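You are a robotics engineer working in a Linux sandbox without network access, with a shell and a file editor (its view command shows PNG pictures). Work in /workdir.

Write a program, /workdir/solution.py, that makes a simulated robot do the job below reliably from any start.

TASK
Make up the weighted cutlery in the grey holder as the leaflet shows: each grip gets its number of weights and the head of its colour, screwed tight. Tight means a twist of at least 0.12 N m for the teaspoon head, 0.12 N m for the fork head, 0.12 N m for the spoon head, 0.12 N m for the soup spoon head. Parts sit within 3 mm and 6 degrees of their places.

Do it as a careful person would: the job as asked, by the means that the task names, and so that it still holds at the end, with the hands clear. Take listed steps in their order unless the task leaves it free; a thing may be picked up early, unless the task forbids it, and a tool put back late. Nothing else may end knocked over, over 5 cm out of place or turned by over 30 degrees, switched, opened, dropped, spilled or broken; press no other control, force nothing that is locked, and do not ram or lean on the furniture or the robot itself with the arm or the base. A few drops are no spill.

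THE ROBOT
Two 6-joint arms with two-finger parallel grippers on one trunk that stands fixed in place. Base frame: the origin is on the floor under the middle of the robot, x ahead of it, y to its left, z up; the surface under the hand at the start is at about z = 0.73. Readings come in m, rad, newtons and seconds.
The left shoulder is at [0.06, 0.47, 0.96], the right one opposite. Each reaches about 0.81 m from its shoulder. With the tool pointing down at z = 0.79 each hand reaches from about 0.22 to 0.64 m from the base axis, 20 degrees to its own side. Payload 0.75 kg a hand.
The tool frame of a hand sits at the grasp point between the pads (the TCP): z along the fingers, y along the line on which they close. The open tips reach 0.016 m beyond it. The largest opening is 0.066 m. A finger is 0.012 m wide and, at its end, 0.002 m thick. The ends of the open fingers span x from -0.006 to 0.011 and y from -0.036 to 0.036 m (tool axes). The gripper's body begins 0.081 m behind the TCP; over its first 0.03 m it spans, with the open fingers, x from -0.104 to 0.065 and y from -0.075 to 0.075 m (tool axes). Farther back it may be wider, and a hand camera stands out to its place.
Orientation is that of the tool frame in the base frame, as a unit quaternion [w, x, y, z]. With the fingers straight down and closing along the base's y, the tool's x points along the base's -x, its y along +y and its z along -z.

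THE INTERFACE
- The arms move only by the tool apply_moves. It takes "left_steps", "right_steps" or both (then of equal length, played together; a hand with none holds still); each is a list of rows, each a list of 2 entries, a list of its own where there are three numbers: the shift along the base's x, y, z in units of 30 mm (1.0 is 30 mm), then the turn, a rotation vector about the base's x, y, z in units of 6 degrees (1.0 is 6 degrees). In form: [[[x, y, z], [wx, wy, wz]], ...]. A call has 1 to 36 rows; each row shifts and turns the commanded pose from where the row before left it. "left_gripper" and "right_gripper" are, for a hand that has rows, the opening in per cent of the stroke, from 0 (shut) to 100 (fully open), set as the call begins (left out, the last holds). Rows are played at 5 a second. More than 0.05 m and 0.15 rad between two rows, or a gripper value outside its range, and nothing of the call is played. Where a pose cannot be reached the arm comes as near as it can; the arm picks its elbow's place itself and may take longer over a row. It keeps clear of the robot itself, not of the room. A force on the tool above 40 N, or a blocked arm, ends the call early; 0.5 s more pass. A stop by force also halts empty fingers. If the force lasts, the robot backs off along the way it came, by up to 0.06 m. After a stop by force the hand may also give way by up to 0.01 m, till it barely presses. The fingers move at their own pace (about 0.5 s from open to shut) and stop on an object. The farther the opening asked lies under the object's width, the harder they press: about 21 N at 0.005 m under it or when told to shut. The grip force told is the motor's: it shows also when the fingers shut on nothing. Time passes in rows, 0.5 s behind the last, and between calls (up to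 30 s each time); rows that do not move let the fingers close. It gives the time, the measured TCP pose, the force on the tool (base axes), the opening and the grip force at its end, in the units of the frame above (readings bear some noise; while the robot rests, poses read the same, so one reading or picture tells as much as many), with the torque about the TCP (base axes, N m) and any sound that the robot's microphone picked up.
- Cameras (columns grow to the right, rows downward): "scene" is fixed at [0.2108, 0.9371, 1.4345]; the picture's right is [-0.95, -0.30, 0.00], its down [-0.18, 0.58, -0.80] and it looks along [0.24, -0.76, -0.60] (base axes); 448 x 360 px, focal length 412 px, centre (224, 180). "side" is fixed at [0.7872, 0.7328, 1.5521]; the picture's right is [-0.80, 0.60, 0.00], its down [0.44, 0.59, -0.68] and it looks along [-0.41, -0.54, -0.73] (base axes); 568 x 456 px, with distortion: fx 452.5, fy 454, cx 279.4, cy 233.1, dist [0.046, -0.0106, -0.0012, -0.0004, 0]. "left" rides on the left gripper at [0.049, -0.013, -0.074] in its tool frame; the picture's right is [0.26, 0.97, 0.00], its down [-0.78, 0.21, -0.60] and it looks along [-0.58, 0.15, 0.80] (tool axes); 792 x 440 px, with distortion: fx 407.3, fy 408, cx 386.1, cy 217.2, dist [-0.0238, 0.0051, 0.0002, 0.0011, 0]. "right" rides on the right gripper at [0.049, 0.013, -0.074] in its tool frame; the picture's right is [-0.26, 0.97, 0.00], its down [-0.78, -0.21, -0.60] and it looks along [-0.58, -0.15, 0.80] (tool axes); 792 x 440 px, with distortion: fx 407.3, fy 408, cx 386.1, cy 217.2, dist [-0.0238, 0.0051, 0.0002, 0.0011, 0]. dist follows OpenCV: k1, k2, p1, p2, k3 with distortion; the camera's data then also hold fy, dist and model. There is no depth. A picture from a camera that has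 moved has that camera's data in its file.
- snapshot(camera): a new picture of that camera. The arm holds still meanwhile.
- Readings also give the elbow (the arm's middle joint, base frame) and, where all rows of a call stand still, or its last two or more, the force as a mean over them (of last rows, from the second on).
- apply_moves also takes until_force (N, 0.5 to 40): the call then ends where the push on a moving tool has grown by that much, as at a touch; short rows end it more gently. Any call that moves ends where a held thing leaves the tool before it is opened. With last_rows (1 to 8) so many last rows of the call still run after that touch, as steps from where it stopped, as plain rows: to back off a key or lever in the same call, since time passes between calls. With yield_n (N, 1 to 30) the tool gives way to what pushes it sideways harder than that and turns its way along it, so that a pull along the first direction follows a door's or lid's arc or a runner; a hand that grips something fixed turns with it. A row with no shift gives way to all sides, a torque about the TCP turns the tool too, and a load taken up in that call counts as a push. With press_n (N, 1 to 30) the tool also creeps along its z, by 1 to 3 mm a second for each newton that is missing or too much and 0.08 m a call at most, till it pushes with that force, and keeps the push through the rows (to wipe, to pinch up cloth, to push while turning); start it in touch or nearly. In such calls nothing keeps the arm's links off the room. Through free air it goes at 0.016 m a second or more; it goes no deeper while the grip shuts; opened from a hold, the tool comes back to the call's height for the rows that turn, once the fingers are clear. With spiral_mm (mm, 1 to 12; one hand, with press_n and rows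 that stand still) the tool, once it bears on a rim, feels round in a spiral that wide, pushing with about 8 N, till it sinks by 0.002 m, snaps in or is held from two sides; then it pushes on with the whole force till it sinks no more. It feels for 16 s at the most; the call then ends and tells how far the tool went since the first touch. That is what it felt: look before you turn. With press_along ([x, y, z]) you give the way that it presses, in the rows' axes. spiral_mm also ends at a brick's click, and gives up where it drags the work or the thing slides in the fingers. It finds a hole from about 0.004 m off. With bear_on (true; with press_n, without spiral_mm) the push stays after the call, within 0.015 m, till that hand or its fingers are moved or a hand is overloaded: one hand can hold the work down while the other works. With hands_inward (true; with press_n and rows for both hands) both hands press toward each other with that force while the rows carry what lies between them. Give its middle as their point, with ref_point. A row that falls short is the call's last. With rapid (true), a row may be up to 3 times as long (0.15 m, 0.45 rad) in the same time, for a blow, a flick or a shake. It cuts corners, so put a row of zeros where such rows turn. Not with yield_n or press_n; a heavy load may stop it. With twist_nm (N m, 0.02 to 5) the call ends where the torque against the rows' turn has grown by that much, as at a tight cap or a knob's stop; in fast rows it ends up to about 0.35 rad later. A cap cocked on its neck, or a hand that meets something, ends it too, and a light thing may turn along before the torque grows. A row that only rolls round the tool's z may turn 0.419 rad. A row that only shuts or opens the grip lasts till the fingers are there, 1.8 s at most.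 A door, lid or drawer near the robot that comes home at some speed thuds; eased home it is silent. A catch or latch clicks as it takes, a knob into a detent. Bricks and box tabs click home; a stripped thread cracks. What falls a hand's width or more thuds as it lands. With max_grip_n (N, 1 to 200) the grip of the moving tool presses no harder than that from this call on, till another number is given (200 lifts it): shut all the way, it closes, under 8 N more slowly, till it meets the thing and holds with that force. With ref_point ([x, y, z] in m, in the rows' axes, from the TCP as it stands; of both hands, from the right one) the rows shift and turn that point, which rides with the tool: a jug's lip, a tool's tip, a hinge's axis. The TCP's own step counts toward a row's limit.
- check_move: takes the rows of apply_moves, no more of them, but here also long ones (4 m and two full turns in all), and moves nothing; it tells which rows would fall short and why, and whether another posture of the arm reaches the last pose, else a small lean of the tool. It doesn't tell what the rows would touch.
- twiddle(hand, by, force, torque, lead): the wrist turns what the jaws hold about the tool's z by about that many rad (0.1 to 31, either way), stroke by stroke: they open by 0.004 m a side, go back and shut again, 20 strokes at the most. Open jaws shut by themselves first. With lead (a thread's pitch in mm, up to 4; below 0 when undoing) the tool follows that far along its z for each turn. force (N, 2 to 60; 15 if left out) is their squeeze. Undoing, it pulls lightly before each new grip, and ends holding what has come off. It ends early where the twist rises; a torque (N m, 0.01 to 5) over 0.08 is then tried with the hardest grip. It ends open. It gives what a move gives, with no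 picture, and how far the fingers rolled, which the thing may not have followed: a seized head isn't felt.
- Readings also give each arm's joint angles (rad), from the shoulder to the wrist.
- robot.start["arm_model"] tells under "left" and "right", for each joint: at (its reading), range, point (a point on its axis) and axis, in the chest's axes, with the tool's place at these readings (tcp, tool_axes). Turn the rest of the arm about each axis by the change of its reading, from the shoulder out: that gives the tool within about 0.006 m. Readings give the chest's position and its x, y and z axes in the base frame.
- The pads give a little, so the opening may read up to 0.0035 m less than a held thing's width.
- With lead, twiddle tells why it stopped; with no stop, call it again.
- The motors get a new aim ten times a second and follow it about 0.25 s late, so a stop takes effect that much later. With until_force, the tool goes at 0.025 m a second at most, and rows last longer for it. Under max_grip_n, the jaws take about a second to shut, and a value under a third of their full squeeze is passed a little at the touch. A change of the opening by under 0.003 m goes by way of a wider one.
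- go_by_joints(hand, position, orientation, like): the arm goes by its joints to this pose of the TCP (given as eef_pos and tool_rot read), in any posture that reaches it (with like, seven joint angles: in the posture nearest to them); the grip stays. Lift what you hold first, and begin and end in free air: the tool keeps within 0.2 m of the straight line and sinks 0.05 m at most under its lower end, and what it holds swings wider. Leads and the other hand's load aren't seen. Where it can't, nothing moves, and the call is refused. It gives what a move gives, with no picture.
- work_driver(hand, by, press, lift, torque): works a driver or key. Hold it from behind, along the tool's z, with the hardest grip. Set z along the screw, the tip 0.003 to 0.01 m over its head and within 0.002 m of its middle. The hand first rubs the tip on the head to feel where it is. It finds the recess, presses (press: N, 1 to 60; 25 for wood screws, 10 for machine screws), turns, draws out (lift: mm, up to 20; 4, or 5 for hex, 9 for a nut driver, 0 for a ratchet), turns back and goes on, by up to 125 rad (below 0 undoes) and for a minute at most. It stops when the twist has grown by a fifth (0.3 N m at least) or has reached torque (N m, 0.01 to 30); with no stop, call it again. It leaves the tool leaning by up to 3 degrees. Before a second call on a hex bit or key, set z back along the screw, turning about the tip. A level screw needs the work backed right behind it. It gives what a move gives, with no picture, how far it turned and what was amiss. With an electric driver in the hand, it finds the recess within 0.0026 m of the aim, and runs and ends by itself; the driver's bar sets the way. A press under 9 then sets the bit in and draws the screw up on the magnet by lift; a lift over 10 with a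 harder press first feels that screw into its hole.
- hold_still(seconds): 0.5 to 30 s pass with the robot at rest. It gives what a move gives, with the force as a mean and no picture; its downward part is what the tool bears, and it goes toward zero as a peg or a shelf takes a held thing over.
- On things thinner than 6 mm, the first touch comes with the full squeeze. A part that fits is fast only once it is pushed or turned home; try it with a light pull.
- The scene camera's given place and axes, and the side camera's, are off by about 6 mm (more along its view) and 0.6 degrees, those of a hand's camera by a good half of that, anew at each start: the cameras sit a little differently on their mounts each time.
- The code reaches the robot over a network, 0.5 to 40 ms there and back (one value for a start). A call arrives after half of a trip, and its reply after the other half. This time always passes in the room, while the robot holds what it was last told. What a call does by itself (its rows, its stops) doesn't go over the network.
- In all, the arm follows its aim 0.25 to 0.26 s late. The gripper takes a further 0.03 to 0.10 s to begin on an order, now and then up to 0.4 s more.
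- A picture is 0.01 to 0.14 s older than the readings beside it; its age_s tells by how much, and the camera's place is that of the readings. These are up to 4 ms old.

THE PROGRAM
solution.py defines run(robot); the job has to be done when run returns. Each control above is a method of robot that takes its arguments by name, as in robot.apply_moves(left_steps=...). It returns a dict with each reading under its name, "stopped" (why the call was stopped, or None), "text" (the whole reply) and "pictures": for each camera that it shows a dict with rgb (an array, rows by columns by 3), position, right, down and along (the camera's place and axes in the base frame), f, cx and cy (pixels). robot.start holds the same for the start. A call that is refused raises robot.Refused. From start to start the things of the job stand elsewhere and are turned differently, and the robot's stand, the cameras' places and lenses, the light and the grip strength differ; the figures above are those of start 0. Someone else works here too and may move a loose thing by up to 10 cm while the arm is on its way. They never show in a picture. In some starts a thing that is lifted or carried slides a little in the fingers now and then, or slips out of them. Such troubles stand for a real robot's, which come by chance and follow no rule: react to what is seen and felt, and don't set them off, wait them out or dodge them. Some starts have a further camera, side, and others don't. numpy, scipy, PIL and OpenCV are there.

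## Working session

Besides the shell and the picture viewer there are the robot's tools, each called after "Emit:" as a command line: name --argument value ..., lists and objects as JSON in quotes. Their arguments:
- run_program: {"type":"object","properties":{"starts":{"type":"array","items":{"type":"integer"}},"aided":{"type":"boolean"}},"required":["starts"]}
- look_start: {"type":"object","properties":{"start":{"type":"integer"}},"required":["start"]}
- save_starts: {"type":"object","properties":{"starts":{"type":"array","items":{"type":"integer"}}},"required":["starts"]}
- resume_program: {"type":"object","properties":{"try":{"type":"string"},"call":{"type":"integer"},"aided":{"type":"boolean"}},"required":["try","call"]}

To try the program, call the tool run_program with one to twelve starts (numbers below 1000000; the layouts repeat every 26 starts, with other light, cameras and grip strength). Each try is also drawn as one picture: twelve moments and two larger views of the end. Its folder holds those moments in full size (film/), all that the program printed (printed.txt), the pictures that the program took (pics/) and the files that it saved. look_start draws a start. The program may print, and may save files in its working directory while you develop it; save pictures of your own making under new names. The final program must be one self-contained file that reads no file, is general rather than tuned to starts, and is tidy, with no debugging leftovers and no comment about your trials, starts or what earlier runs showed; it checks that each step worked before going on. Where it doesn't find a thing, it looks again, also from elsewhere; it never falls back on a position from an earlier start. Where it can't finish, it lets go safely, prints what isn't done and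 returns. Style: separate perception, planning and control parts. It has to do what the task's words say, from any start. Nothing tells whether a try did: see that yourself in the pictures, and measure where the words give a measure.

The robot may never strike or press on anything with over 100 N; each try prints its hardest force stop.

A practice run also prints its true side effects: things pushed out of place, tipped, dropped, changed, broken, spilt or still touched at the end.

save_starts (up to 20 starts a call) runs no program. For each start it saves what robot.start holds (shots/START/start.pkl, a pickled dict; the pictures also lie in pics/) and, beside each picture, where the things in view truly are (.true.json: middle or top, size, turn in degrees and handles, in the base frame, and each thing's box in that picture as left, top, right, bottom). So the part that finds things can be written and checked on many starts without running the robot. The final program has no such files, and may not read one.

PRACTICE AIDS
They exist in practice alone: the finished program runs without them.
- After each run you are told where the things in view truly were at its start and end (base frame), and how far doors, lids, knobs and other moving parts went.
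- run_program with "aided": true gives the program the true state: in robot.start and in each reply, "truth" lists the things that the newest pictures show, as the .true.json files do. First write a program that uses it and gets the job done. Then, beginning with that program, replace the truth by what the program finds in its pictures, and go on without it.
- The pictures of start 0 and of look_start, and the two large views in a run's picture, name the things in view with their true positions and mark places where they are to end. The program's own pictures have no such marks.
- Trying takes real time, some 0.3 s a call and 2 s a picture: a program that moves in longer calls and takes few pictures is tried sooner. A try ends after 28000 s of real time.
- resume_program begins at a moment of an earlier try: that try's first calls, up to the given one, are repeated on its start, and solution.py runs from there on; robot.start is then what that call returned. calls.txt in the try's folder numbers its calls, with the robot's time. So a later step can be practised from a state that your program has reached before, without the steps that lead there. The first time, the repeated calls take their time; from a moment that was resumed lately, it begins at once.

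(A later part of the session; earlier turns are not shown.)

```bash
cd /workdir && cat src/h_run.py && cat tools/dev.py && cat tmp/full.py
```

```text
# ======================================================================================
# The job: its steps in the leaflet's order
# ======================================================================================

class Job(Handler):
    """Grips, then weights, then heads; each step is tried again after a setback."""

    def __init__(self, robot):
        super().__init__(robot)
        self.grips = {}
        self.weights = dict.fromkeys(RECIPE, 0)
        self.heads = {}
        self.tight = set()
        self.given_up = 0
        self.first_colours = []

    def missing(self):
        """How many of the parts that are still needed are not known, or not well enough."""
        known = [t for t in self.world.things if t.kind in ("grip", "head") and t.end_known]
        needed = sum(RECIPE.values()) - sum(self.weights.values())
        return 2 * len(RECIPE) - len(known) + max(needed - len(self.world.loose("weight")), 0)

    def complete_stock(self):
        """Looks for parts that have gone out of sight, before the hands work among them."""
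        for _ in range(3):
            if self.missing() <= self.given_up:
                break
            note("MISSING", self.missing(), [str(t) for t in self.world.things if t.kind != "weight"], len(self.world.loose("weight")))
            unclear = [grip for grip in self.world.loose("grip") if not grip.end_known]
            if unclear:
                self.look_around(unclear[0].middle)
            else:
                self.look_everywhere()
        self.given_up = self.missing()

    def persist(self, step, *arguments):
        """Repeats a step until it says that it is done."""
        failures = 0
        for _ in range(16):
            try:
                self.complete_stock()
                if step(*arguments):
                    return
            except Setback as setback:
                failures += 1
                if failures > 8:
                    raise
                self.recover(setback)
        raise Setback("a step does not come to an end")

    def carry_out(self, pick, place):
        """Makes a planned move; gives the hand if the part has not merely been set aside."""
        note("PLAN", pick.thing, pick.thing.pose[:2, 3], pick.arm.hand, "lean", round(np.arccos(np.clip(-pick.tool[2, 2], -1, 1)) / DEG), "direct" if place.anchor else place.pose[:2, 3])
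        hand = self.pick_up(pick)
        if place.anchor is None:
            self.set_aside(hand, place)
            return None
        self.put_down(hand, place)
        return hand

    def plan(self, errands, name):
        """The next move for one of some (part, place) pairs."""
        errands = [(thing, place) for thing, place in errands if thing.end_known]
        if not errands:
            self.given_up = 0
            raise Setback(f"{name} is not to be found")
        move = Mover(self.world).towards(errands)
        if move is None:
            raise Setback(f"there is no way to bring {name}", errands[0][0].middle)
        return move

    def clear_the_way(self):
        """Moves one part that would be walled in later, but for one grip, which is to go in first."""
        mover = Mover(self.world)
        parts = mover.walled_in()
        self.first_colours = [part.colour for part in parts if part.kind == "grip"][:1]
        move = mover.clearing([part for part in parts if part.kind != "grip" or part.colour not in self.first_colours])
        if move:
            self.carry_out(*move)
        return move is None

    def seat_grip(self):
        waiting = [colour for colour in RECIPE if colour not in self.grips]
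        due = [colour for colour in self.first_colours if colour in waiting] or waiting
        pick, place = self.plan([(grip, Place.socket(self.world.holder, colour))
                                 for colour in due for grip in self.world.loose("grip", colour)], "a grip")
        hand = self.carry_out(pick, place)
        if hand:
            grip = Thing("grip", pick.thing.colour, place.pose, freedom(1.5, 3, 1, 0.5))
            grip.seated = True
            self.confirm(hand, grip)
            self.grips[grip.colour] = grip
        return hand is not None

    def add_weight(self, colour):
        weights = sorted(self.world.loose("weight"), key=lambda weight: -weight.pose[1, 3])
        place = Place.bore(self.grips[colour], "weight")
        hand = self.carry_out(*self.plan([(weight, place) for weight in weights], "a weight"))
        if hand:
            self.weights[colour] += 1
        return hand is not None

    def fit_head(self, grip):
        colour = grip.colour
        if colour not in self.heads:
            errands = [(head, Place.bore(grip, "head")) for head in self.world.loose("head", colour)]
            hand = self.carry_out(*self.plan(errands, f"the {colour} head"))
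            if hand is None:
                return False
            head = head_on(grip, THREAD_LENGTH)
            self.confirm(hand, head)
            self.heads[colour] = head
            checkpoint(self, "on_" + colour)
        if self.screw(grip, next(t for t in self.world.things if t.kind == "head" and t.colour == colour)):
            self.tight.add(colour)
        return True

    def work(self):
        if self.world.holder is None:
            self.survey()
            checkpoint(self, "survey")
        if not self.grips:
            self.persist(self.clear_the_way)
        while len(self.grips) < len(RECIPE):
            self.persist(self.seat_grip)
            checkpoint(self, f"grip{len(self.grips)}")
        for colour, count in RECIPE.items():
            while self.weights[colour] < count:
                self.persist(self.add_weight, colour)
                checkpoint(self, f"weight_{colour}{self.weights[colour]}")
        room = self.room.without(*self.world.loose("head"))
        for grip in head_order(self.arms, room, [grip for grip in self.grips.values() if grip.colour not in self.tight]):
            self.persist(self.fit_head, grip)
            checkpoint(self, "head_" + grip.colour)

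    def withdraw(self):
        """Lets go of anything held and takes both hands clear."""
        self.free_hands()
        for hand in self.hands.values():
            self.park(hand)

    def left_undone(self):
        return ([f"the {colour} grip is not seated" for colour in RECIPE if colour not in self.grips]
                + [f"the {colour} grip has {self.weights[colour]} of {count} weights"
                   for colour, count in RECIPE.items() if self.weights[colour] != count]
                + [f"the {colour} head is not screwed tight" for colour in RECIPE if colour not in self.tight])


def finish(job, robot):
    for stage in (job.work, job.withdraw):
        try:
            stage()
        except (Setback, robot.Refused) as reason:
            print("Stopped:", reason)
    undone = job.left_undone()
    print("Not done: " + "; ".join(undone) if undone else "Done.")
# ---- development only ----
import pickle, time, traceback
np.set_printoptions(precision=2, suppress=True, linewidth=200)
LOG = []; TIME_CAP = 1700
class Rec:
    def __init__(s, robot):
        s._r = robot; s.start = robot.start; s.Refused = robot.Refused; s._log('start', {}, robot.start)
    def _log(s, name, kw, r):
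        d = {'time': LOG[-1]['time'] if LOG else 0, **{k: v for k, v in r.items() if k != 'pictures'}}
        d['pictures'] = {c: {**p, 'rgb': cv2.imencode('.png', p['rgb'])[1] if name == 'start' else None} for c, p in r.get('pictures', {}).items()}
        d['call'] = name; d['kw'] = kw; LOG.append(d)
    def __getattr__(s, name):
        f = getattr(s._r, name)
        def call(**kw):
            if LOG[-1]['time'] - LOG[0]['time'] > TIME_CAP: raise RuntimeError('dev time cap')
            r = f(**kw); s._log(name, kw, r); return r
        return call
def dump(**kw):
    pickle.dump(LOG, open('log.pkl', 'wb')); pickle.dump(kw, open('extra.pkl', 'wb'))
def state(w):
    return dict(things=[(t.kind, t.colour, t.pose, t.seated) for t in w.things], leaflet=w.leaflet, errors={h: a.errors for h, a in w.arms.items()})
U = np.r_[[1 / DEG] * 3, [1000] * 3]
NOTES = []
def note(*a):
    NOTES.append(f'[{len(LOG) - 1}] ' + ' '.join(f'{x:.4g}' if isinstance(x, float) else str(x) for x in a))
    open('notes.txt', 'a').write(NOTES[-1] + '\n')
import copy, os
def save(w, name, **extra):
    """checkpoint for resume_program"""
    robots = {n: h.robot for n, h in w.hands.items()}
    class P(pickle.Pickler):
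        def reducer_override(s, o):
            if isinstance(o, View):
                return (_bare, (), {k: v for k, v in o.__dict__.items() if k not in ('rgb', 'tints')})
            return NotImplemented
        def persistent_id(s, o):
            if isinstance(o, Rec): return 'robot'
            if isinstance(o, Shape): return ('shape',) + next(k for k in _KEYS if make_shape(*k) is o)
            if (isinstance(o, type) or callable(o)) and getattr(o, '__name__', None) in globals() and globals()[o.__name__] is o and getattr(o, '__module__', '') == __name__: return ('g', o.__name__)
            return None
    for h in w.hands.values(): h.reading = {k: v for k, v in h.reading.items() if k != 'pictures'}
    P(open(f'ck_{name}.pkl', 'wb')).dump((w, extra)); note('CHECKPOINT', name)
def _bare(): return View.__new__(View)
_KEYS = [(k, c) for k in ('grip', 'head') for c in RECIPE] + [('weight', 'brass'), ('rack', 'wood'), ('holder', 'grey')]
def restore(path, robot):
    class Q(pickle.Unpickler):
        def persistent_load(s, p): return robot if p == 'robot' else make_shape(*p[1:]) if p[0] == 'shape' else globals()[p[1]]
    return Q(open(path, 'rb')).load()
def checkpoint(job, name):
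    save(job, name); dump(**state(job.world))
RESUME = None
def run(robot):
    robot = Rec(robot); t0 = time.time()
    job = restore('/workdir/runs/%s/ck_%s.pkl' % RESUME, robot)[0] if RESUME else Job(robot)
    try:
        finish(job, robot)
    except Exception as e:
        print(traceback.format_exc(limit=-3) if "time cap" not in str(e) else "CAP")
    import resource
    print('real %.0f cpu %.0f mem %.0f setbacks %d' % (time.time() - t0, time.process_time(), resource.getrusage(0).ru_maxrss / 1000, sum('SETBACK' in n for n in NOTES)))
    dump(**state(job.world))
```

```bash
cd /workdir && cat src/a_common.py src/f_control.py
```

```text
"""Makes up the weighted cutlery: grips into the holder, weights into the grips, heads screwed on.

Parts of this file: geometry, kinematics, perception, planning, control, and the job itself.
Lengths are in m, angles in rad, and a pose is a 4 x 4 matrix. A part's own frame has its origin
in the middle of its foot and z along its length.
"""
import functools
import itertools
from collections import deque, namedtuple

import cv2
import numpy as np
import scipy.sparse as sparse
from scipy.sparse.linalg import spsolve
from scipy.spatial import ConvexHull
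from scipy.spatial.transform import Rotation

MM = 0.001
DEG = np.pi / 180
HANDS = ("left", "right")
EX, EY, EZ = np.eye(3)
TABLE_Z = 0.73
TABLE_AREA = np.array([[0.20, -0.58], [0.86, 0.68]])

# What the leaflet asks for, in the order of its steps and of the holder's sockets.
RECIPE = {"yellow": 1, "green": 2, "blue": 3, "red": 4}

# Sizes of the parts.
GRIP_SIDE, GRIP_LENGTH = 28 * MM, 108 * MM
WEIGHT_RADIUS, WEIGHT_LENGTH = 7.75 * MM, 20 * MM
STUB_RADIUS, STUB_LENGTH = 7.5 * MM, 14.2 * MM
THREAD_PITCH, THREAD_LENGTH, HEAD_SEAT = 2 * MM, 6 * MM, 95 * MM
COLLAR_RADIUS, COLLAR_TOP = 13.7 * MM, 29.8 * MM
HEAD_LENGTH = {"yellow": 103 * MM, "green": 123 * MM, "blue": 119 * MM, "red": 115 * MM}
BOWL_RADIUS = {"yellow": 13 * MM, "green": 13 * MM, "blue": 19 * MM, "red": 23 * MM}
SOCKET_PITCH, SOCKET_SIDE, SOCKET_RIM, PLATE_TOP = 66 * MM, 40.8 * MM, 39.3 * MM, 8 * MM
RACK_SIZE = np.array([46.5, 233.6, 22]) * MM
LEAFLET_SIZE, LEAFLET_LEAN = (0.42, 0.30), 30 * DEG


# ======================================================================================
# Geometry
# ======================================================================================

def rotation(vector):
    """Rotation matrices from rotation vectors of any leading shape."""
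    vector = np.asarray(vector, float)
    return Rotation.from_rotvec(vector.reshape(-1, 3)).as_matrix().reshape(vector.shape + (3,))


def rotation_vector(matrix):
    return Rotation.from_matrix(matrix.reshape(-1, 3, 3)).as_rotvec().reshape(matrix.shape[:-1])


def about(axis, angle):
    return rotation(np.multiply.outer(angle, axis))


def transposed(matrix):
    return np.swapaxes(matrix, -1, -2)


def times(matrix, vector):
    return np.einsum("...ij,...j->...i", matrix, vector)


def unit(vector):
    return vector / np.maximum(np.linalg.norm(vector, axis=-1, keepdims=True), 1e-12)


def wrapped(angle, period=2 * np.pi):
    return (angle + period / 2) % period - period / 2


def pose(turn=np.eye(3), place=(0.0, 0.0, 0.0)):
    place = np.asarray(place, float)
    out = np.zeros(np.broadcast_shapes(turn.shape[:-2], place.shape[:-1]) + (4, 4))
    out[..., :3, :3], out[..., :3, 3], out[..., 3, 3] = turn, place, 1.0
    return out


def inverse(frame):
    turn = transposed(frame[..., :3, :3])
    return pose(turn, -times(turn, frame[..., :3, 3]))


def carried(frame, points):
    """Points of a frame, expressed in the frame's parent."""
    return points @ transposed(frame[..., :3, :3]) + (
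        frame[..., :3, 3] if np.ndim(points) == 1 else frame[..., None, :3, 3])


def shifted(frame, offset):
    return pose(frame[..., :3, :3], frame[..., :3, 3] + offset)


def nudged(frame, twist):
    """The frame turned about its own origin by twist[:3] and shifted by twist[3:]."""
    return pose(rotation(twist[..., :3]) @ frame[..., :3, :3], frame[..., :3, 3] + twist[..., 3:])


def difference(frame, base):
    """The twist that nudges base onto frame."""
    turn = rotation_vector(frame[..., :3, :3] @ transposed(base[..., :3, :3]))
    return np.concatenate([turn, frame[..., :3, 3] - base[..., :3, 3]], -1)


def turned_about(frame, point, turn):
    return pose(turn @ frame[..., :3, :3], point + times(turn, frame[..., :3, 3] - point))


def aligning(source, target):
    """The smallest rotation that takes one unit vector onto another."""
    cross = np.cross(source, target)
    return rotation(unit(cross) * np.arctan2(np.linalg.norm(cross), source @ target))


def heading(vector):
    return np.arctan2(vector[..., 1], vector[..., 0])


def cross_matrix(vector):
    return np.cross(np.eye(3), vector[..., None, :])


def grid(*axes):
    return np.stack(np.meshgrid(*axes, indexing="ij"), -1).reshape(-1, len(axes))


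def box(low, high):
    return grid(*zip(low, high)).astype(float)


def lathe(profile, sides=24):
    """Corners of a body of revolution about z with the given (radius, z) profile."""
    angles = np.arange(sides) * 2 * np.pi / sides
    return np.concatenate([np.c_[r * np.cos(angles), r * np.sin(angles), np.full(sides, z)]
                           for r, z in profile])


def rounded_box(low, high, radius):
    ball = lathe([(np.cos(a), np.sin(a)) for a in np.linspace(-np.pi / 2, np.pi / 2, 7)], 12)
    corners = box(np.add(low, radius), np.subtract(high, radius))
    points = (corners[:, None] + radius * ball).reshape(-1, 3)
    return points[ConvexHull(points).vertices]


def faces(corners):
    """The planes (n, c) of a convex body, n . x + c <= 0 inside, padded to twelve."""
    planes = np.unique(np.round(ConvexHull(corners).equations, 6), axis=0)
    return np.resize(planes, (12, 4))


# ======================================================================================
# Control
# ======================================================================================

class Setback(Exception):
    """A step did not go as planned; near tells where things may have changed."""

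    def __init__(self, reason, near=None):
        super().__init__(reason)
        self.near = near


class Hand:
    """Moves one arm along paths of joint readings, and keeps track of what it holds.

    Each joint sags under its load and trails its command by a band of friction, so the command leads
    by both. The elbow sticks and jumps, so the last millimetres are left to the wrist and shoulder.
    """

    ROW_SHIFT, ROW_TURN, ROW_LIMITS = 0.03, 6 * DEG, (0.145, 0.048)
    BAND = np.array([3.0, 2.1, 3.1, 3.0, 2.5, 3.0]) * 1e-3
    BAND_PER_LOAD = np.array([0, 1.8, 1.3, 0, 0, 0]) * 1e-3
    SAG_PER_LOAD = np.array([0, 2.9, 2.7, 0, 0, 0]) * 1e-3

    def __init__(self, robot, arm):
        self.robot, self.arm, self.name = robot, arm, arm.hand
        self.reading = robot.start
        self.aim, self.way = self.joints, np.zeros(6)
        self.command = self.command_for(self.aim, self.way)
        self.load = self.grasp = self.held = None
        self.views = deque()

    @property
    def joints(self):
        """The joint angles that give the pose as it is read, which is finer than their own reading."""
        fine = self.arm.backward(pose_read(self.reading, self.name))
        coarse = joints_read(self.reading, self.name)
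        return fine if np.abs(fine - coarse).max() < 0.05 else coarse

    @property
    def tool(self):
        return self.arm.true_pose(self.joints)

    @property
    def width(self):
        return self.reading[self.name + "_grip_width"]

    def grips(self, grasp):
        return grasp.widths[0] < self.width < grasp.widths[1]

    def command_for(self, joints, way):
        """The pose to command for a posture that each joint reaches going its way: -1, 0 or 1."""
        loads = np.zeros_like(joints)
        loads[..., [1, 2, 4]] = self.arm.loads(joints)
        return self.arm.forward(joints + way * (self.BAND + self.BAND_PER_LOAD * np.abs(loads))
                                - self.SAG_PER_LOAD * loads)

    def send(self, poses, opening=None, **options):
        """Plays commanded poses as rows; says whether they all ran."""
        if opening is not None:
            options[self.name + "_gripper"] = float(np.clip(100 * opening / OPEN, 0, 100))
        twists = difference(poses, np.r_[self.command[None], poses[:-1]])
        pieces = (np.linalg.norm(twists.reshape(-1, 2, 3), axis=2) // self.ROW_LIMITS).max(1).astype(int) + 1
        rows = [[(twist[3:] / self.ROW_SHIFT).tolist(), (twist[:3] / self.ROW_TURN).tolist()]
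                for twist in np.repeat(twists / pieces[:, None], pieces, 0)]
        self.command = poses[-1]
        for first in range(0, len(rows), 36):
            self.reading = self.robot.apply_moves(**{self.name + "_steps": rows[first:first + 36]}, **options)
            if self.reading["stopped"] or "out of reach" in self.reading["text"]:
                note("STOP", self.reading["stopped"] or "out of reach")
                self.take_over()
                return False
        return True

    def take_over(self):
        """After a stop the robot's commanded pose is unknown: sets it anew, to hold the arm where it is."""
        self.aim, self.way = self.joints, np.zeros(6)
        self.command = self.command_for(self.aim, self.way)
        try:
            self.reading = self.robot.go_by_joints(
                hand=self.name, position=self.command[:3, 3].tolist(), like=self.reading[self.name + "_joint angles"],
                orientation=np.roll(Rotation.from_matrix(self.command[:3, :3]).as_quat(), 1).tolist())
        except self.robot.Refused as e:
            note("REFUSED", e)
            self.command = pose_read(self.reading, self.name)

    def play(self, aims, rest, **options):
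        """Aims at postures row by row, then rests for some rows; says whether they all ran."""
        ways = []
        for aim in aims:
            self.way = np.where(np.abs(aim - self.aim) > 0.0005, np.sign(aim - self.aim), self.way)
            self.aim = aim
            ways.append(self.way)
        poses = self.command_for(aims, np.array(ways))
        return self.send(np.r_[poses, poses[[-1] * rest]], **options)

    def follow(self, path, pace=1.0, rest=0, **options):
        """Goes along a path that begins where the arm is; at pace 1 a row is 40 mm or 7.5 degrees."""
        self.aim = self.joints
        path = np.r_[self.aim[None], path[1:]]
        tools = self.arm.forward(path)
        steps = np.linalg.norm(difference(tools[1:], tools[:-1]).reshape(-1, 2, 3), axis=2)
        run = np.r_[0, np.cumsum((steps / [7.5 * DEG, 0.04]).max(1))] / pace + 1e-9
        count = int(np.ceil(run[-1])) + 2 * (run[-1] > 1.5)
        speeds = np.minimum(np.minimum(np.arange(count), np.arange(count)[::-1]) + 1, 3)
        at = run[-1] * np.cumsum(speeds) / speeds.sum()
        return self.play(np.transpose([np.interp(at, run, angles) for angles in path.T]), rest, **options)

    def trace(self, tools, pace, rest=3, **options):
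        """Goes through true poses of the tool; says whether it got to the end."""
        path = self.arm.joints_for(tools)
        if not np.isfinite(path[1:]).all():
            raise Setback("a pose is out of reach")
        return self.follow(path, pace, rest, **options)

    def straight(self, tool, pace=0.5, rest=3):
        if not self.trace(line(self.tool, tool, 0.005), pace, rest):
            raise Setback("the hand was stopped", self.tool[:3, 3])

    def adjust(self, change, rows=1):
        """Moves some joints on by a little and leaves the others' commands as they are."""
        if not self.play(self.aim + np.outer(np.linspace(0, 1, rows + 1)[1:], change), 3):
            raise Setback("the hand was stopped", self.tool[:3, 3])

    def levers(self, tip):
        """Where a point of the tool is, and how it moves with each joint."""
        points, axes, _ = self.arm.chain(self.joints)
        place = carried(self.tool, tip)
        return place, np.cross(axes, place - points).T

    def line_up(self, tip, target, tolerance, tries=5):
        """Bends the wrist until the shoulder alone would lower a point of the tool onto a target.

        Gives by how much it would still miss.
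        """
        for attempt in range(tries + 1):
            place, levers = self.levers(tip)
            error = target - place
            miss = np.linalg.norm(error - levers[:, 1] * error[2] / levers[2, 1])
            used = [1, 3 if np.sin(self.joints[4]) > 0.4 else 0, 4]
            change = np.zeros(6)
            change[used] = np.linalg.lstsq(levers[:, used], error, rcond=0.03)[0]
            change[1] = 0.0
            change = np.where(np.abs(change) < 0.0015, 0.0, np.clip(0.85 * change, -0.04, 0.04))
            if miss < tolerance or attempt == tries or not change.any():
                return miss
            self.adjust(change)

    def dip(self, tip, level, press=0.0, tries=3):
        """Lowers a point of the tool to a level by the shoulder alone; gives by how much it stays above."""
        for attempt in range(tries + 1):
            place, levers = self.levers(tip)
            short = place[2] - level
            if short < 1.2 * MM or attempt == tries:
                return short
            self.adjust(np.eye(6)[1] * (short + press) / -levers[2, 1], 2)

    def home_in(self, tool, tolerance):
        """Brings the pads from nearby onto a pose."""
        pads = np.array([PAD_X, 0, 8 * MM])
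        target = carried(tool, pads)
        self.line_up(pads, target, tolerance, 2)
        self.dip(pads, target[2], tries=2)

    def shut(self):
        self.send(np.array([self.command] * 4), 0.0)

    def open(self, opening):
        self.send(np.array([self.command] * 3), opening)

    def look(self):
        picture = self.robot.snapshot(camera=self.name)
        self.reading = {**self.reading, **picture}
        self.views.append(View(self.arm, self.reading, picture["pictures"][self.name]))
        if len(self.views) > 10:
            self.views.popleft().drop_picture()
        return self.views[-1]
```

```bash
cd /workdir && cat src/e_planning.py
```

```text
# ======================================================================================
# Planning: clearances, routes and viewpoints
# ======================================================================================

OPEN = 66 * MM
PLATFORM_FRONT, PLATFORM_TOP = 0.19, 0.84
HAND_BOXES = np.array([[[-25, -77, -102], [25, 77, -69]], [[24, 2, -97], [63, 25, -71]],
                       [[-117, -30, -140], [-20, 30, -96]], [[-40, -40, -245], [40, 40, -100]]]) * MM
BODY_MARGIN, FOREARM_RADIUS = 4 * MM, 45 * MM
HEADROOM = TABLE_Z + 0.135


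def skin(corners, spacing):
    """Points on the faces of the box around some corners."""
    low, high = corners.min(0), corners.max(0)
    points = grid(*[np.linspace(a, b, int(np.ceil((b - a) / spacing)) + 1) for a, b in zip(low, high)])
    return points[np.any((points == low) | (points == high), 1)]


def head_profiles(colour):
    """(radius, z) profiles of the room that a head's stub, collar, stem and bowl take up as it turns."""
    top, wide = HEAD_LENGTH[colour], BOWL_RADIUS[colour]
    neck = 58 * MM
    bowl = [(max(wide * np.sin(a) ** 0.7, 4 * MM), neck + (top - neck) * (1 - np.cos(a)) / 2)
            for a in np.linspace(0, 3.14, 9)]
    if colour == "green":
        bowl = [(5 * MM, neck)] + [(wide, z) for z in np.linspace(neck + 16 * MM, top, 7)]
    return ([(STUB_RADIUS, z) for z in np.linspace(0, STUB_LENGTH, 3)],
            [(COLLAR_RADIUS, z) for z in np.linspace(STUB_LENGTH, COLLAR_TOP, 3)],
            [(5 * MM, z) for z in np.linspace(COLLAR_TOP, neck, 5)], bowl)


@functools.cache
def bulk(kind, colour):
    """A thing as clouds of surface points, one for each convex part."""
    if kind == "head":
        return [lathe(profile, 14) for profile in head_profiles(colour)]
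    if kind == "weight":
        return [lathe([(WEIGHT_RADIUS, z) for z in np.linspace(0, WEIGHT_LENGTH, 4)], 10)]
    shape = make_shape(kind, colour)
    return [skin(corners, 7.5 * MM) for corners, tint in shape.pieces if kind != "holder" or tint == DARK]


def surface(thing):
    return carried(thing.pose, np.concatenate(bulk(thing.kind, thing.colour)))


def bounding_planes(corners):
    """Twelve planes around a cloud of points that is roughly round about z."""
    normals = np.r_[lathe([(1, 0)], 8), [EZ, -EZ, EZ, -EZ]]
    return np.c_[normals, -(corners @ normals.T).max(0)]


class Figure:
    """A hand at an opening, with what it holds, as convex solids in the tool frame.

    Behind the fingers come the rail, the camera, a bracket and the wrist.
    """

    def __init__(self, arm, width, load=None, held_at=None, margin=BODY_MARGIN):
        self.arm = arm
        pieces = finger_bodies(width) + [box(*ends) * [1, np.sign(arm.mount[1, 3]), 1] for ends in HAND_BOXES]
        solids = [faces(corners) for corners in pieces]
        margins = [0, 0, 0, 0] + [margin] * len(HAND_BOXES)
        self.corners = np.concatenate(pieces)
        self.margins = np.repeat(margins, 8)
        for cloud in bulk(load.kind, load.colour) if load else []:
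            solids.append(planes_in(held_at, bounding_planes(cloud)))
            margins.append(0)
            self.corners = np.r_[self.corners, carried(held_at, cloud)]
        self.margins = np.r_[self.margins, np.zeros(len(self.corners) - len(self.margins))]
        self.solids = np.array(solids) - np.multiply.outer(margins, [0, 0, 0, 1])[:, None]


@functools.cache
def bare_hand(arm, width, margin=BODY_MARGIN):
    return Figure(arm, width, margin=margin)


class Room:
    """What there is to keep clear of."""

    def __init__(self, clouds):
        self.clouds = clouds
        self.points = np.concatenate([np.zeros((0, 3)), *clouds.values()])

    @classmethod
    def of(cls, world):
        clouds = {thing: surface(thing) for thing in world.things}
        if world.leaflet is not None:
            corner, sides = world.leaflet[0], world.leaflet[[1, 2]] - world.leaflet[0]
            clouds["leaflet"] = corner + grid(np.linspace(0, 1, 32), np.linspace(0, 1, 22)) @ sides
        return cls(clouds)

    def without(self, *things):
        return Room({key: cloud for key, cloud in self.clouds.items() if key not in things})

    def along_with(self, *things):
        return Room({**self.clouds, **{thing: surface(thing) for thing in things}})

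    def forearm_clearance(self, arm, joints):
        elbows, wrists = np.moveaxis(arm.chain(joints)[0][:, 2:4], 1, 0)
        offsets = self.points[self.points[:, 2] > wrists[:, 2].min() - 2 * FOREARM_RADIUS][::3] - wrists[:, None]
        along = np.einsum("npc,nc->np", offsets, unit(elbows - wrists))
        squares = np.sum(offsets ** 2, 2) - np.clip(along, 0, arm.forearm) * along
        return np.sqrt(np.maximum(squares.min(1, initial=1.0), 0)) - FOREARM_RADIUS

    def clearance(self, figure, joints):
        """For each posture, the least distance from the figure and the forearm to anything, up to 30 mm."""
        if len(joints) == 0:
            return np.zeros(0)
        arm = figure.arm
        tools = arm.true_pose(joints)
        corners = carried(tools, figure.corners)
        x, y, z = np.moveaxis(corners, -1, 0)
        fixed = np.minimum(np.minimum(z - TABLE_Z, np.maximum(x - PLATFORM_FRONT, z - PLATFORM_TOP)),
                           np.maximum(TABLE_AREA[1, 1] + 0.03 - y, z - 1.0))
        least = np.minimum(np.minimum((fixed - figure.margins).min(1), self.forearm_clearance(arm, joints)), 0.03)
        planes = figure.solids.transpose(1, 0, 2).reshape(-1, 4).astype(np.float32)
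        low, high = corners.min(1) - 0.03, corners.max(1) + 0.03
        points = self.points[np.all((self.points > low.min(0)) & (self.points < high.max(0)), 1)]
        own_low, own_high = figure.corners.min(0), figure.corners.max(0)
        for k, back in enumerate(inverse(tools)):
            if least[k] > 0:
                local, margin = carried(back, points), least[k] + BODY_MARGIN
                local = local[np.all((local > own_low - margin) & (local < own_high + margin), 1)]
                depths = (planes[:, :3] @ local.T.astype(np.float32) + planes[:, 3:]).reshape(12, -1)
                least[k] = depths.max(0).min(initial=least[k])
        return least


def line(start, end, step=0.01):
    """Tool poses along the straight way from one pose to another, both included."""
    twist = difference(end, start)
    count = int(max(np.linalg.norm(twist[3:]) / step, np.linalg.norm(twist[:3]) / (5 * step))) + 2
    return nudged(start, np.outer(np.linspace(0, 1, count), twist))


def arc(tool, pivot, angle):
    """Tool poses along a turn about the vertical through a point."""
    return turned_about(tool, pivot, about(EZ, np.linspace(0, angle, 12)))


def joint_line(start, end):
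    return np.linspace(start, end, int(np.abs(end - start).max() / 0.04) + 2)


def route(arm, room, figures, start, goal, wanted=0.02):
    """A way between two postures that keeps well clear, as legs of joint angles: up, across and down.

    The first figure holds on the way up, the second after it. A long way leads above the tallest parts
    if it can. Near its ends a way may be as tight as they are. Failing that, the least tight way is given.
    """
    def spare_along(path, rising):
        return np.r_[room.clearance(figures[0], path[rising]), room.clearance(figures[1], path[~rising])]

    ends = arm.true_pose(np.array([start, goal]))
    at_ends = spare_along(np.array([start, goal]), np.array([True, False])) - 1 * MM
    levels = ends[:, 2, 3].min() + np.arange(0, 0.33, 0.025)
    if np.linalg.norm(ends[0, :2, 3] - ends[1, :2, 3]) > 0.08:
        hanging = (ends[:, 2, 3] - carried(ends, figures[1].corners)[..., 2].min(1)).max()
        levels = np.r_[levels[levels >= HEADROOM + hanging], levels[levels < HEADROOM + hanging][::-1]]
    best, least_lack = None, 30.0
    inward, backward = unit((arm.shoulder - ends[:, :3, 3]) * [1, 1, 0]), -ends[:, :3, 2] * [1, 1, 0]
    for level, slants in itertools.product(levels, (0.0 * inward, 0.5 * inward, backward)):
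        legs = []
        for joints, end, slant in zip((start, goal), ends, slants):
            rise = max(level - end[2, 3], 0.0)
            leg = arm.joints_for(line(end, shifted(end, rise * (EZ + slant)))) if rise else joints[None]
            legs.append(np.r_[joints[None], leg[1:]])
        if any(len(leg) > 1 and arm.slack(leg[1:]).min() < min(arm.slack(leg[0]), 0) - 0.05 for leg in legs):
            continue
        legs = [legs[0], joint_line(legs[0][-1], legs[1][-1]), legs[1][::-1]]
        path = np.concatenate(legs)
        apart = np.linalg.norm(difference(arm.true_pose(path)[:, None], ends) * [0.1, 0.1, 0.1, 1, 1, 1], axis=-1)
        needed = np.minimum((at_ends + 0.2 * np.maximum(apart - 0.025, 0)).min(1), wanted)
        lack = 0.0
        for k in (2, 0, 1, 3):
            spare = spare_along(path[k::4], np.arange(k, len(path), 4) < len(legs[0]))
            lack = np.max((needed[k::4] - spare) / np.maximum(spare - 1.5 * MM, 1e-9), initial=lack)
            if lack >= least_lack:
                break
        if lack < least_lack:
            best, least_lack = legs, lack
        if least_lack < 0.15:
            break
    return best


def parking(arm):
    """A posture that keeps the hand high and out of the other arm's way."""
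    return arm.joints_for(pose(tool_turn(0.0, 0.0), arm.shoulder + [0.24, 0.03 * np.sign(arm.shoulder[1]), 0.09]))


class Lookout:
    """Chooses high viewpoints for an arm's camera that show what has been seen least."""

    def __init__(self, arm):
        self.arm = arm
        side = np.sign(arm.shoulder[1])
        choices = grid(np.arange(0.24, 0.6, 0.08), side * np.arange(-0.04, 0.6, 0.09), [1.0, 1.07],
                       np.array([-100, -50, 0, 50, 100]) * DEG, np.array([-25, -5, 15]) * DEG)
        azimuth = heading(choices[:, :2] - arm.shoulder[:2]) + choices[:, 3]
        joints = arm.joints_for(pose(tool_turn(azimuth, choices[:, 4]), choices[:, :3]))
        self.postures = joints[arm.slack(joints) > 0.15]
        self.used = deque(maxlen=8)

    def shown(self, sample, points, joints):
        """How well each posture would show each point, judged with the fingers of a sample view."""
        cameras = self.arm.true_pose(joints) @ self.arm.camera_mount()
        places = carried(inverse(cameras), points)
        pixels = sample.project(places)
        free = sample.sample(sample.free_of_fingers(), pixels, cv2.INTER_NEAREST)
        distance = np.linalg.norm(places, axis=-1)
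        steep = (cameras[:, None, 2, 3] - points[:, 2]) / distance
        return free * sample.contains(pixels, 15) * (places[..., 2] > 0) * np.minimum(0.42 * steep / distance, 1)

    def choose(self, room, sample, points, need):
        """The next posture, and how well it shows each point."""
        shown = self.shown(sample, points, self.postures)
        novelty = np.min([np.full(len(self.postures), 1.5)]
                         + [np.linalg.norm((self.postures - used) * [2, 1, 1, 1, 1, 0.5], axis=1)
                            for used in self.used], 0)
        for k in np.argsort(-(shown @ need) * novelty ** 0.5):
            if room.clearance(bare_hand(self.arm, OPEN), self.postures[k][None])[0] > 0.025:
                self.used.append(self.postures[k])
                return self.postures[k], shown[k]


# ======================================================================================
# Planning: grasps and transfers
# ======================================================================================

Grasp = namedtuple("Grasp", "height depth widths opening lean")
Pick = namedtuple("Pick", "thing arm grasp tool way_out held score")
Strokes = namedtuple("Strokes", "arm grasp first last")
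STAND_OFF, RETREAT, LIFT, FIRST_TURN = 45 * MM, 35 * MM, 25 * MM, 30 * DEG
WIDTHS = {"grip": (24.5, 29.5), "weight": (12, 17), "head": (23.5, 29)}
CLEAR_OF_BOWL = {"yellow": 33, "green": 38, "blue": 42, "red": 45}


def tool_on_part(grasp, azimuth):
    """The tool's pose in a part's frame: the pads, at the grasp's depth, cross the axis at its height."""
    turn = tool_turn(azimuth, grasp.lean)
    return pose(turn, EZ * grasp.height - turn @ np.array([PAD_X, 0, grasp.depth]))


def grasps(height, depth, widths, opening, leans):
    """Grasps from sizes in mm and leans in degrees. The widths bound what the shut fingers may read."""
    return [Grasp(height * MM, depth * MM, np.multiply(widths, MM), opening * MM, lean * DEG) for lean in leans]


def collar_leans(head, leans=(50, 46, 55, 42, 60, 38, 65, 34)):
    return [lean for lean in leans if lean >= CLEAR_OF_BOWL[head.colour]]


def usual_grasps(thing):
    """Ways to hold a part firmly enough to fit it, the most natural first."""
    if thing.upright:
        height, depth = {"grip": (92, 2), "weight": (14.5, 10), "head": (26, 8)}[thing.kind]
        leans = collar_leans(thing) if thing.kind == "head" else [10, 0, 20, 30, -10, 38, -20, 45, -30, 52]
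    else:
        height, depth = {"grip": (75, 7), "weight": (13, 10), "head": (24, 7)}[thing.kind]
        leans = [50, 55, 60, 45, 70, 80, -40, -50]
    return grasps(height, depth, WIDTHS[thing.kind], 2 * HALF_WIDTH[thing.kind] / MM + 18, leans)


def far_grasps(thing):
    """Ways to fetch a part that is hard to get at: by its very top, or from any side if it lies."""
    if not thing.upright:
        return [usual_grasps(thing)[0]._replace(depth=9 * MM, lean=lean * DEG) for lean in range(-128, 129, 8)]
    if thing.kind != "head":
        height, depth, opening = {"grip": (98, 8, 44), "weight": (18.5, 12, 27)}[thing.kind]
        return grasps(height, depth, WIDTHS[thing.kind], opening, range(22, 66, 2))
    top, wide = HEAD_LENGTH[thing.colour] / MM, 2 * BOWL_RADIUS[thing.colour] / MM
    return grasps(top - 20, 8, (0.6, wide + 2), wide + 14, range(30, 76, 4))


def holds_body(thing, grasp):
    """Whether a grasp is on the coloured body, which the camera then sees, and not on a head's bowl."""
    return grasp.height < 2 * thing.shape.middle[2]


def azimuths(kind, step=10):
    return np.arange(0, 360, 90 if kind == "grip" else step) * DEG


def backed(tool, distance=STAND_OFF):
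    return shifted(tool, -distance * tool[..., :3, 2])


def merits(arm, stages, least_slack=0.04):
    """How good each of several candidates is; minus infinity where it can't be done.

    A stage is (room, figure, tool poses, least clearance), with one pose for each candidate.
    """
    joints = np.array([arm.joints_for(tools) for _, _, tools, _ in stages])
    slack = arm.slack(joints).min(0)
    fit = (slack > least_slack) & (np.abs(joints - joints[0]).max((0, 2)) < 1.1)
    spare = np.full(len(slack), 10 * MM)
    for (room, figure, _, least), postures in zip(stages, joints):
        spare[fit] = np.minimum(spare[fit], room.clearance(figure, postures[fit]) - least)
        fit &= spare > 0
    twist = np.nan_to_num(np.abs(joints[0][:, [3, 5]])) @ [0.25, 0.12]
    return np.where(fit, np.sqrt(np.maximum(spare, 0) / (10 * MM)) + np.minimum(slack / 0.3, 1) - twist, -np.inf)


class Place:
    """Where a part is to go: a pose on an anchor, how deep in an opening, and the turn it gets there."""

    def __init__(self, anchor, offset, depth=0.0, turn=0.0):
        self.anchor, self.offset, self.depth, self.turn = anchor, offset, depth, turn
        self.standing = offset[2, 2] > 0.8
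        self.hover = depth + (16 if self.standing else 30) * MM

    @classmethod
    def socket(cls, holder, colour):
        return cls(holder, pose(place=socket_place(colour)), SOCKET_RIM - PLATE_TOP)

    @classmethod
    def bore(cls, grip, kind):
        depth, turn = (6 * MM, 0.0) if kind == "weight" else (STUB_LENGTH - THREAD_LENGTH, FIRST_TURN)
        return cls(grip, pose(place=EZ * (GRIP_LENGTH - depth)), depth, turn)

    @property
    def pose(self):
        return self.anchor.pose @ self.offset if self.anchor else self.offset

    def choices(self, arm, room, thing, grasp, held):
        """Tool poses that put a held part here, and their merits."""
        spins, nearly = (azimuths(thing.kind), 5 * MM) if self.standing else (np.zeros(1), 18 * MM)
        tools, turned = (self.pose @ pose(about(EZ, spins - turn)) @ inverse(held) for turn in (0.0, self.turn))
        hand, laden = bare_hand(arm, grasp.opening), Figure(arm, grasp.widths[1] - 1.5 * MM, thing, held)
        stages = [(room, hand, turned, 0.5 * MM), (room, hand, backed(turned, RETREAT), 3 * MM),
                  (room, laden, shifted(tools, EZ * self.hover), 3 * MM),
                  (room.without(self.anchor), laden, shifted(tools, EZ * nearly), 3 * MM)]
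        return tools, merits(arm, stages)


def possible_picks(arms, room, thing, caution=0.0, far=False):
    """For each arm and grasp the best way to take a part; the room includes the part.

    A far grasp is approached from above, and may go closer to things and to the joints' ends.
    """
    choices, step, margin, slack = (far_grasps, 3, 1 * MM, 0.005) if far else (usual_grasps, 10, BODY_MARGIN, 0.04)
    rest = room.without(thing)
    for (rank, grasp), arm, frame in itertools.product(enumerate(choices(thing)), arms, thing.frames()):
        hand, tools = bare_hand(arm, grasp.opening, margin), frame @ tool_on_part(grasp, azimuths(thing.kind, step))
        ways_out = STAND_OFF * (np.tile(EZ, (len(tools), 1)) if far else -tools[:, :3, 2])
        scores = merits(arm, [(room, hand, tools, 1.5 * MM + caution),
                              (room, hand, shifted(tools, ways_out / 2), 2 * MM + caution),
                              (room, hand, shifted(tools, ways_out), 4 * MM),
                              (rest, hand, shifted(tools, EZ * LIFT), 2 * MM)], slack)
        best = scores.argmax()
        if np.isfinite(scores[best]):
            yield Pick(thing, arm, grasp, tools[best], ways_out[best], inverse(tools[best]) @ frame,
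                       scores[best] - (0 if far else 0.1 * rank))


def vantage(room, pick):
    """A tool pose near the start of a pick's approach from which the camera has the part's coloured body in view."""
    thing, arm, grasp = pick.thing, pick.arm, pick.grasp
    height = grasp.height if holds_body(thing, grasp) else COLLAR_TOP - 8 * MM
    tilts, backs, drops = grid(np.arange(0, 50, 10) * DEG, STAND_OFF * np.arange(1, 4, 0.5), [0, 0.02, 0.04]).T
    aimed = shifted(pick.tool, (height - grasp.height) * thing.pose[:3, 2]) @ pose(about(EY, tilts))
    tools = aimed @ pose(place=np.outer(drops, EX) - np.outer(backs, EZ))
    _, down, along = carried(inverse(tools @ arm.camera_mount()), carried(thing.pose, EZ * height)).T
    clear = np.isfinite(merits(arm, [(room, bare_hand(arm, grasp.opening), tools, 4 * MM)]))
    return tools[np.argmin(backs + drops + 0.1 * tilts + (down < -0.38 * along) + 2 * ~clear)]


def best_pick(picks, room, place):
    """Of the picks of one part, the one that serves best for a place, or None."""
    best, best_score = None, -np.inf
    for pick in picks:
        if best_score > pick.score + 1.8:
            break
        score = pick.score + place.choices(pick.arm, room.without(pick.thing), pick.thing, pick.grasp, pick.held)[1].max()
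        if score > best_score:
            best, best_score = pick, score
    return best


def free_places(room, thing):
    """Places on the table, in reach of both arms, where a part could rest for a while; best first.

    A lying part may also be laid down again, turned so that its upper end points towards the robot.
    """
    spots = grid(np.arange(0.27, 0.46, 0.02), np.arange(-0.40, 0.50, 0.02), [TABLE_Z])
    gaps = np.array([np.linalg.norm(room.points[::2, :2] - spot[:2], axis=1).min(initial=1.0) for spot in spots])
    scores = np.minimum(gaps, 0.08) - 0.12 * np.linalg.norm(spots[:, :2] - [0.35, 0.0], axis=1)
    chosen = []
    for spot in spots[[k for k in np.argsort(-scores) if gaps[k] > 0.035]]:
        if len(chosen) < 20 and all(np.linalg.norm(spot - other) > 0.05 for other in chosen):
            chosen.append(spot)
    yaws = np.array([0, 30, 60] if thing.kind == "grip" else [0]) * DEG
    frames = [pose(about(EZ, yaw), spot) for spot in chosen for yaw in yaws]
    for spot, yaw in itertools.product([] if thing.upright else chosen, np.array([90, -90, 135, -135, 180]) * DEG):
        turned = turned_about(thing.pose, thing.middle, about(EZ, yaw - heading(thing.pose[:3, 2])))
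        frames.append(shifted(turned, (spot - thing.middle) * [1, 1, 0]))
    return [Place(None, frame) for frame in frames]


class Mover:
    """Plans the next move, a pick and its target, in the world as it is known."""

    ORDER = ("grip", "weight", "head")

    def __init__(self, world):
        self.arms, self.room = list(world.arms.values()), Room.of(world)
        self.loose = [thing for kind in self.ORDER for thing in world.loose(kind)]
        self.grips = {colour: Thing("grip", colour, Place.socket(world.holder, colour).pose) for colour in RECIPE}

    def picks(self, room, thing, caution=0.0, far=False):
        return sorted(possible_picks(self.arms, room, thing, caution, far), key=lambda pick: -pick.score)

    def can_take(self, room, thing, caution=0.0):
        return any(possible_picks(self.arms, room, thing, caution))

    def can_fetch(self, room, thing):
        return self.can_take(room, thing) or any(possible_picks(self.arms, room, thing, far=True))

    def can_put(self, room, thing, place):
        standing = Thing(thing.kind, thing.colour, pose())
        merit = (place.choices(arm, room, standing, grasp, inverse(tool_on_part(grasp, 0.0)))[1].max()
                 for grasp in usual_grasps(standing) for arm in self.arms)
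        return any(map(np.isfinite, merit))

    def when_due(self, room, thing):
        """A room as it will be when a part's turn comes: earlier parts used up, the holder filled."""
        earlier = self.ORDER[:self.ORDER.index(thing.kind)]
        others = [grip for grip in self.grips.values() if grip.colour != thing.colour]
        filling = {"grip": others, "weight": others, "head": [*self.grips.values(), *map(head_on, others)]}
        return room.without(*[t for t in self.loose if t.kind in earlier]).along_with(*filling[thing.kind])

    def aside(self, thing, suits):
        """A move to a free place where the part suits a purpose and can be taken again, or None."""
        picks = (self.picks(self.room, thing) or self.picks(self.room, thing, far=True))[:8]
        for stop in free_places(self.room, thing) if picks else []:
            pick = best_pick(picks, self.room, stop)
            if pick:
                there = Thing(thing.kind, thing.colour, stop.pose)
                after = self.room.without(thing).along_with(there)
                if self.can_take(self.when_due(after, there), there, 2 * MM) and suits(after, there):
                    return pick, stop
        return None

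    def hindrances(self, spot, works, spared):
        """The fewest loose parts around a spot that have to go for works(room) to hold, nearest first."""
        distances = {t: np.linalg.norm((t.middle - spot)[:2]) for t in self.loose if t not in spared}
        gone = sorted((t for t in distances if distances[t] < 0.25), key=distances.get)
        if not works(self.room.without(*gone)):
            return []
        for thing in gone[::-1]:
            rest = [t for t in gone if t is not thing]
            gone = rest if works(self.room.without(*rest)) else gone
        return gone

    def make_way(self, spot, works, spared, depth=2):
        """A move that takes away a hindrance, or else a part that keeps one from being taken, or None."""
        for _ in range(3):
            blockers = self.hindrances(spot, works, spared)
            moves = itertools.chain(
                (self.aside(t, lambda after, _: works(after.without(*blockers))) for t in blockers),
                (self.set_free(t, spared, depth - 1) for t in blockers if depth))
            move = next(filter(None, moves), None)
            if move or not blockers:
                return move
            spared = spared + blockers[:1]
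        return None

    def set_free(self, thing, spared=(), depth=2):
        return self.make_way(thing.middle, lambda room: self.can_fetch(room, thing), [*spared, thing], depth)

    def towards(self, errands):
        """The next move for one of some (part, place) pairs, or None.

        If no part can go to its place at once, one is set down on the way, or room is made for it.
        """
        options = []
        for thing, place in errands:
            picks = self.picks(self.room, thing)
            pick = best_pick(picks, self.room, place)
            if pick:
                return pick, place
            options.append((thing, place, picks))
        for thing, place, picks in sorted(options, key=lambda option: not option[2]):
            if not self.can_put(self.room.without(thing), thing, place):
                move = self.make_way(place.pose[:3, 3], lambda room: self.can_put(room.without(thing), thing, place), [thing])
            else:
                move = self.aside(thing, lambda after, there: best_pick(self.picks(after, there, 1 * MM), after, place))
                move = move or self.set_free(thing)
            if move:
                return move
        return None

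    def walled_in(self):
        """The parts that could hardly be taken any more once the holder has filled up."""
        bare = self.room.without(*self.loose)
        return [thing for thing in self.loose
                if not self.can_take(self.when_due(bare, thing).along_with(thing), thing, 1.5 * MM)]

    def clearing(self, parts):
        """The next move that gets one of some parts out into the open, or None."""
        moves = itertools.chain((self.aside(thing, lambda *_: True) for thing in parts), map(self.set_free, parts))
        return next(filter(None, moves), None)


def plan_strokes(arms, room, grip):
    """The arm, grasp and widest range of azimuths for turning a grip's head; the room is without that head."""
    head = head_on(grip)
    room, best, widest = room.along_with(head), None, 15 * DEG
    angles = np.arange(180, -180, -5) * DEG
    for grasp, arm in itertools.product(grasps(27.5, 8, WIDTHS["head"], 41, collar_leans(head)), arms):
        hand, tools = bare_hand(arm, grasp.opening), head.pose @ tool_on_part(grasp, angles)
        joints = arm.joints_for(tools)
        fit = (arm.slack(joints) > 0.12) & (np.abs(joints - np.roll(joints, 1, 0)).max(1) < 0.25)
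        fit[fit] = room.clearance(hand, joints[fit]) > 3 * MM
        for good, run in itertools.groupby(range(len(angles)), lambda k: fit[k]):
            run = list(run)
            excess = max(len(run) - 29, 0) // 2
            first, last = angles[run[excess]], angles[run[-1 - excess]]
            if good and first - last > widest + 6 * DEG:
                entry = backed(head.pose @ tool_on_part(grasp, np.array([(first + last) / 2])))
                if np.isfinite(merits(arm, [(room, hand, entry, 4 * MM)])[0]):
                    best, widest = Strokes(arm, grasp, first, last), first - last
    return best


def head_order(arms, room, grips):
    """The order of the heads in which the finished ones hinder the turning of the others least."""
    @functools.cache
    def effort(grip, before):
        strokes = plan_strokes(arms, room.along_with(*map(head_on, before)), grip)
        return 1 / (strokes.first - strokes.last) if strokes else 100.0

    return min(itertools.permutations(grips),
               key=lambda order: sum(effort(grip, frozenset(order[:k])) for k, grip in enumerate(order)))
```

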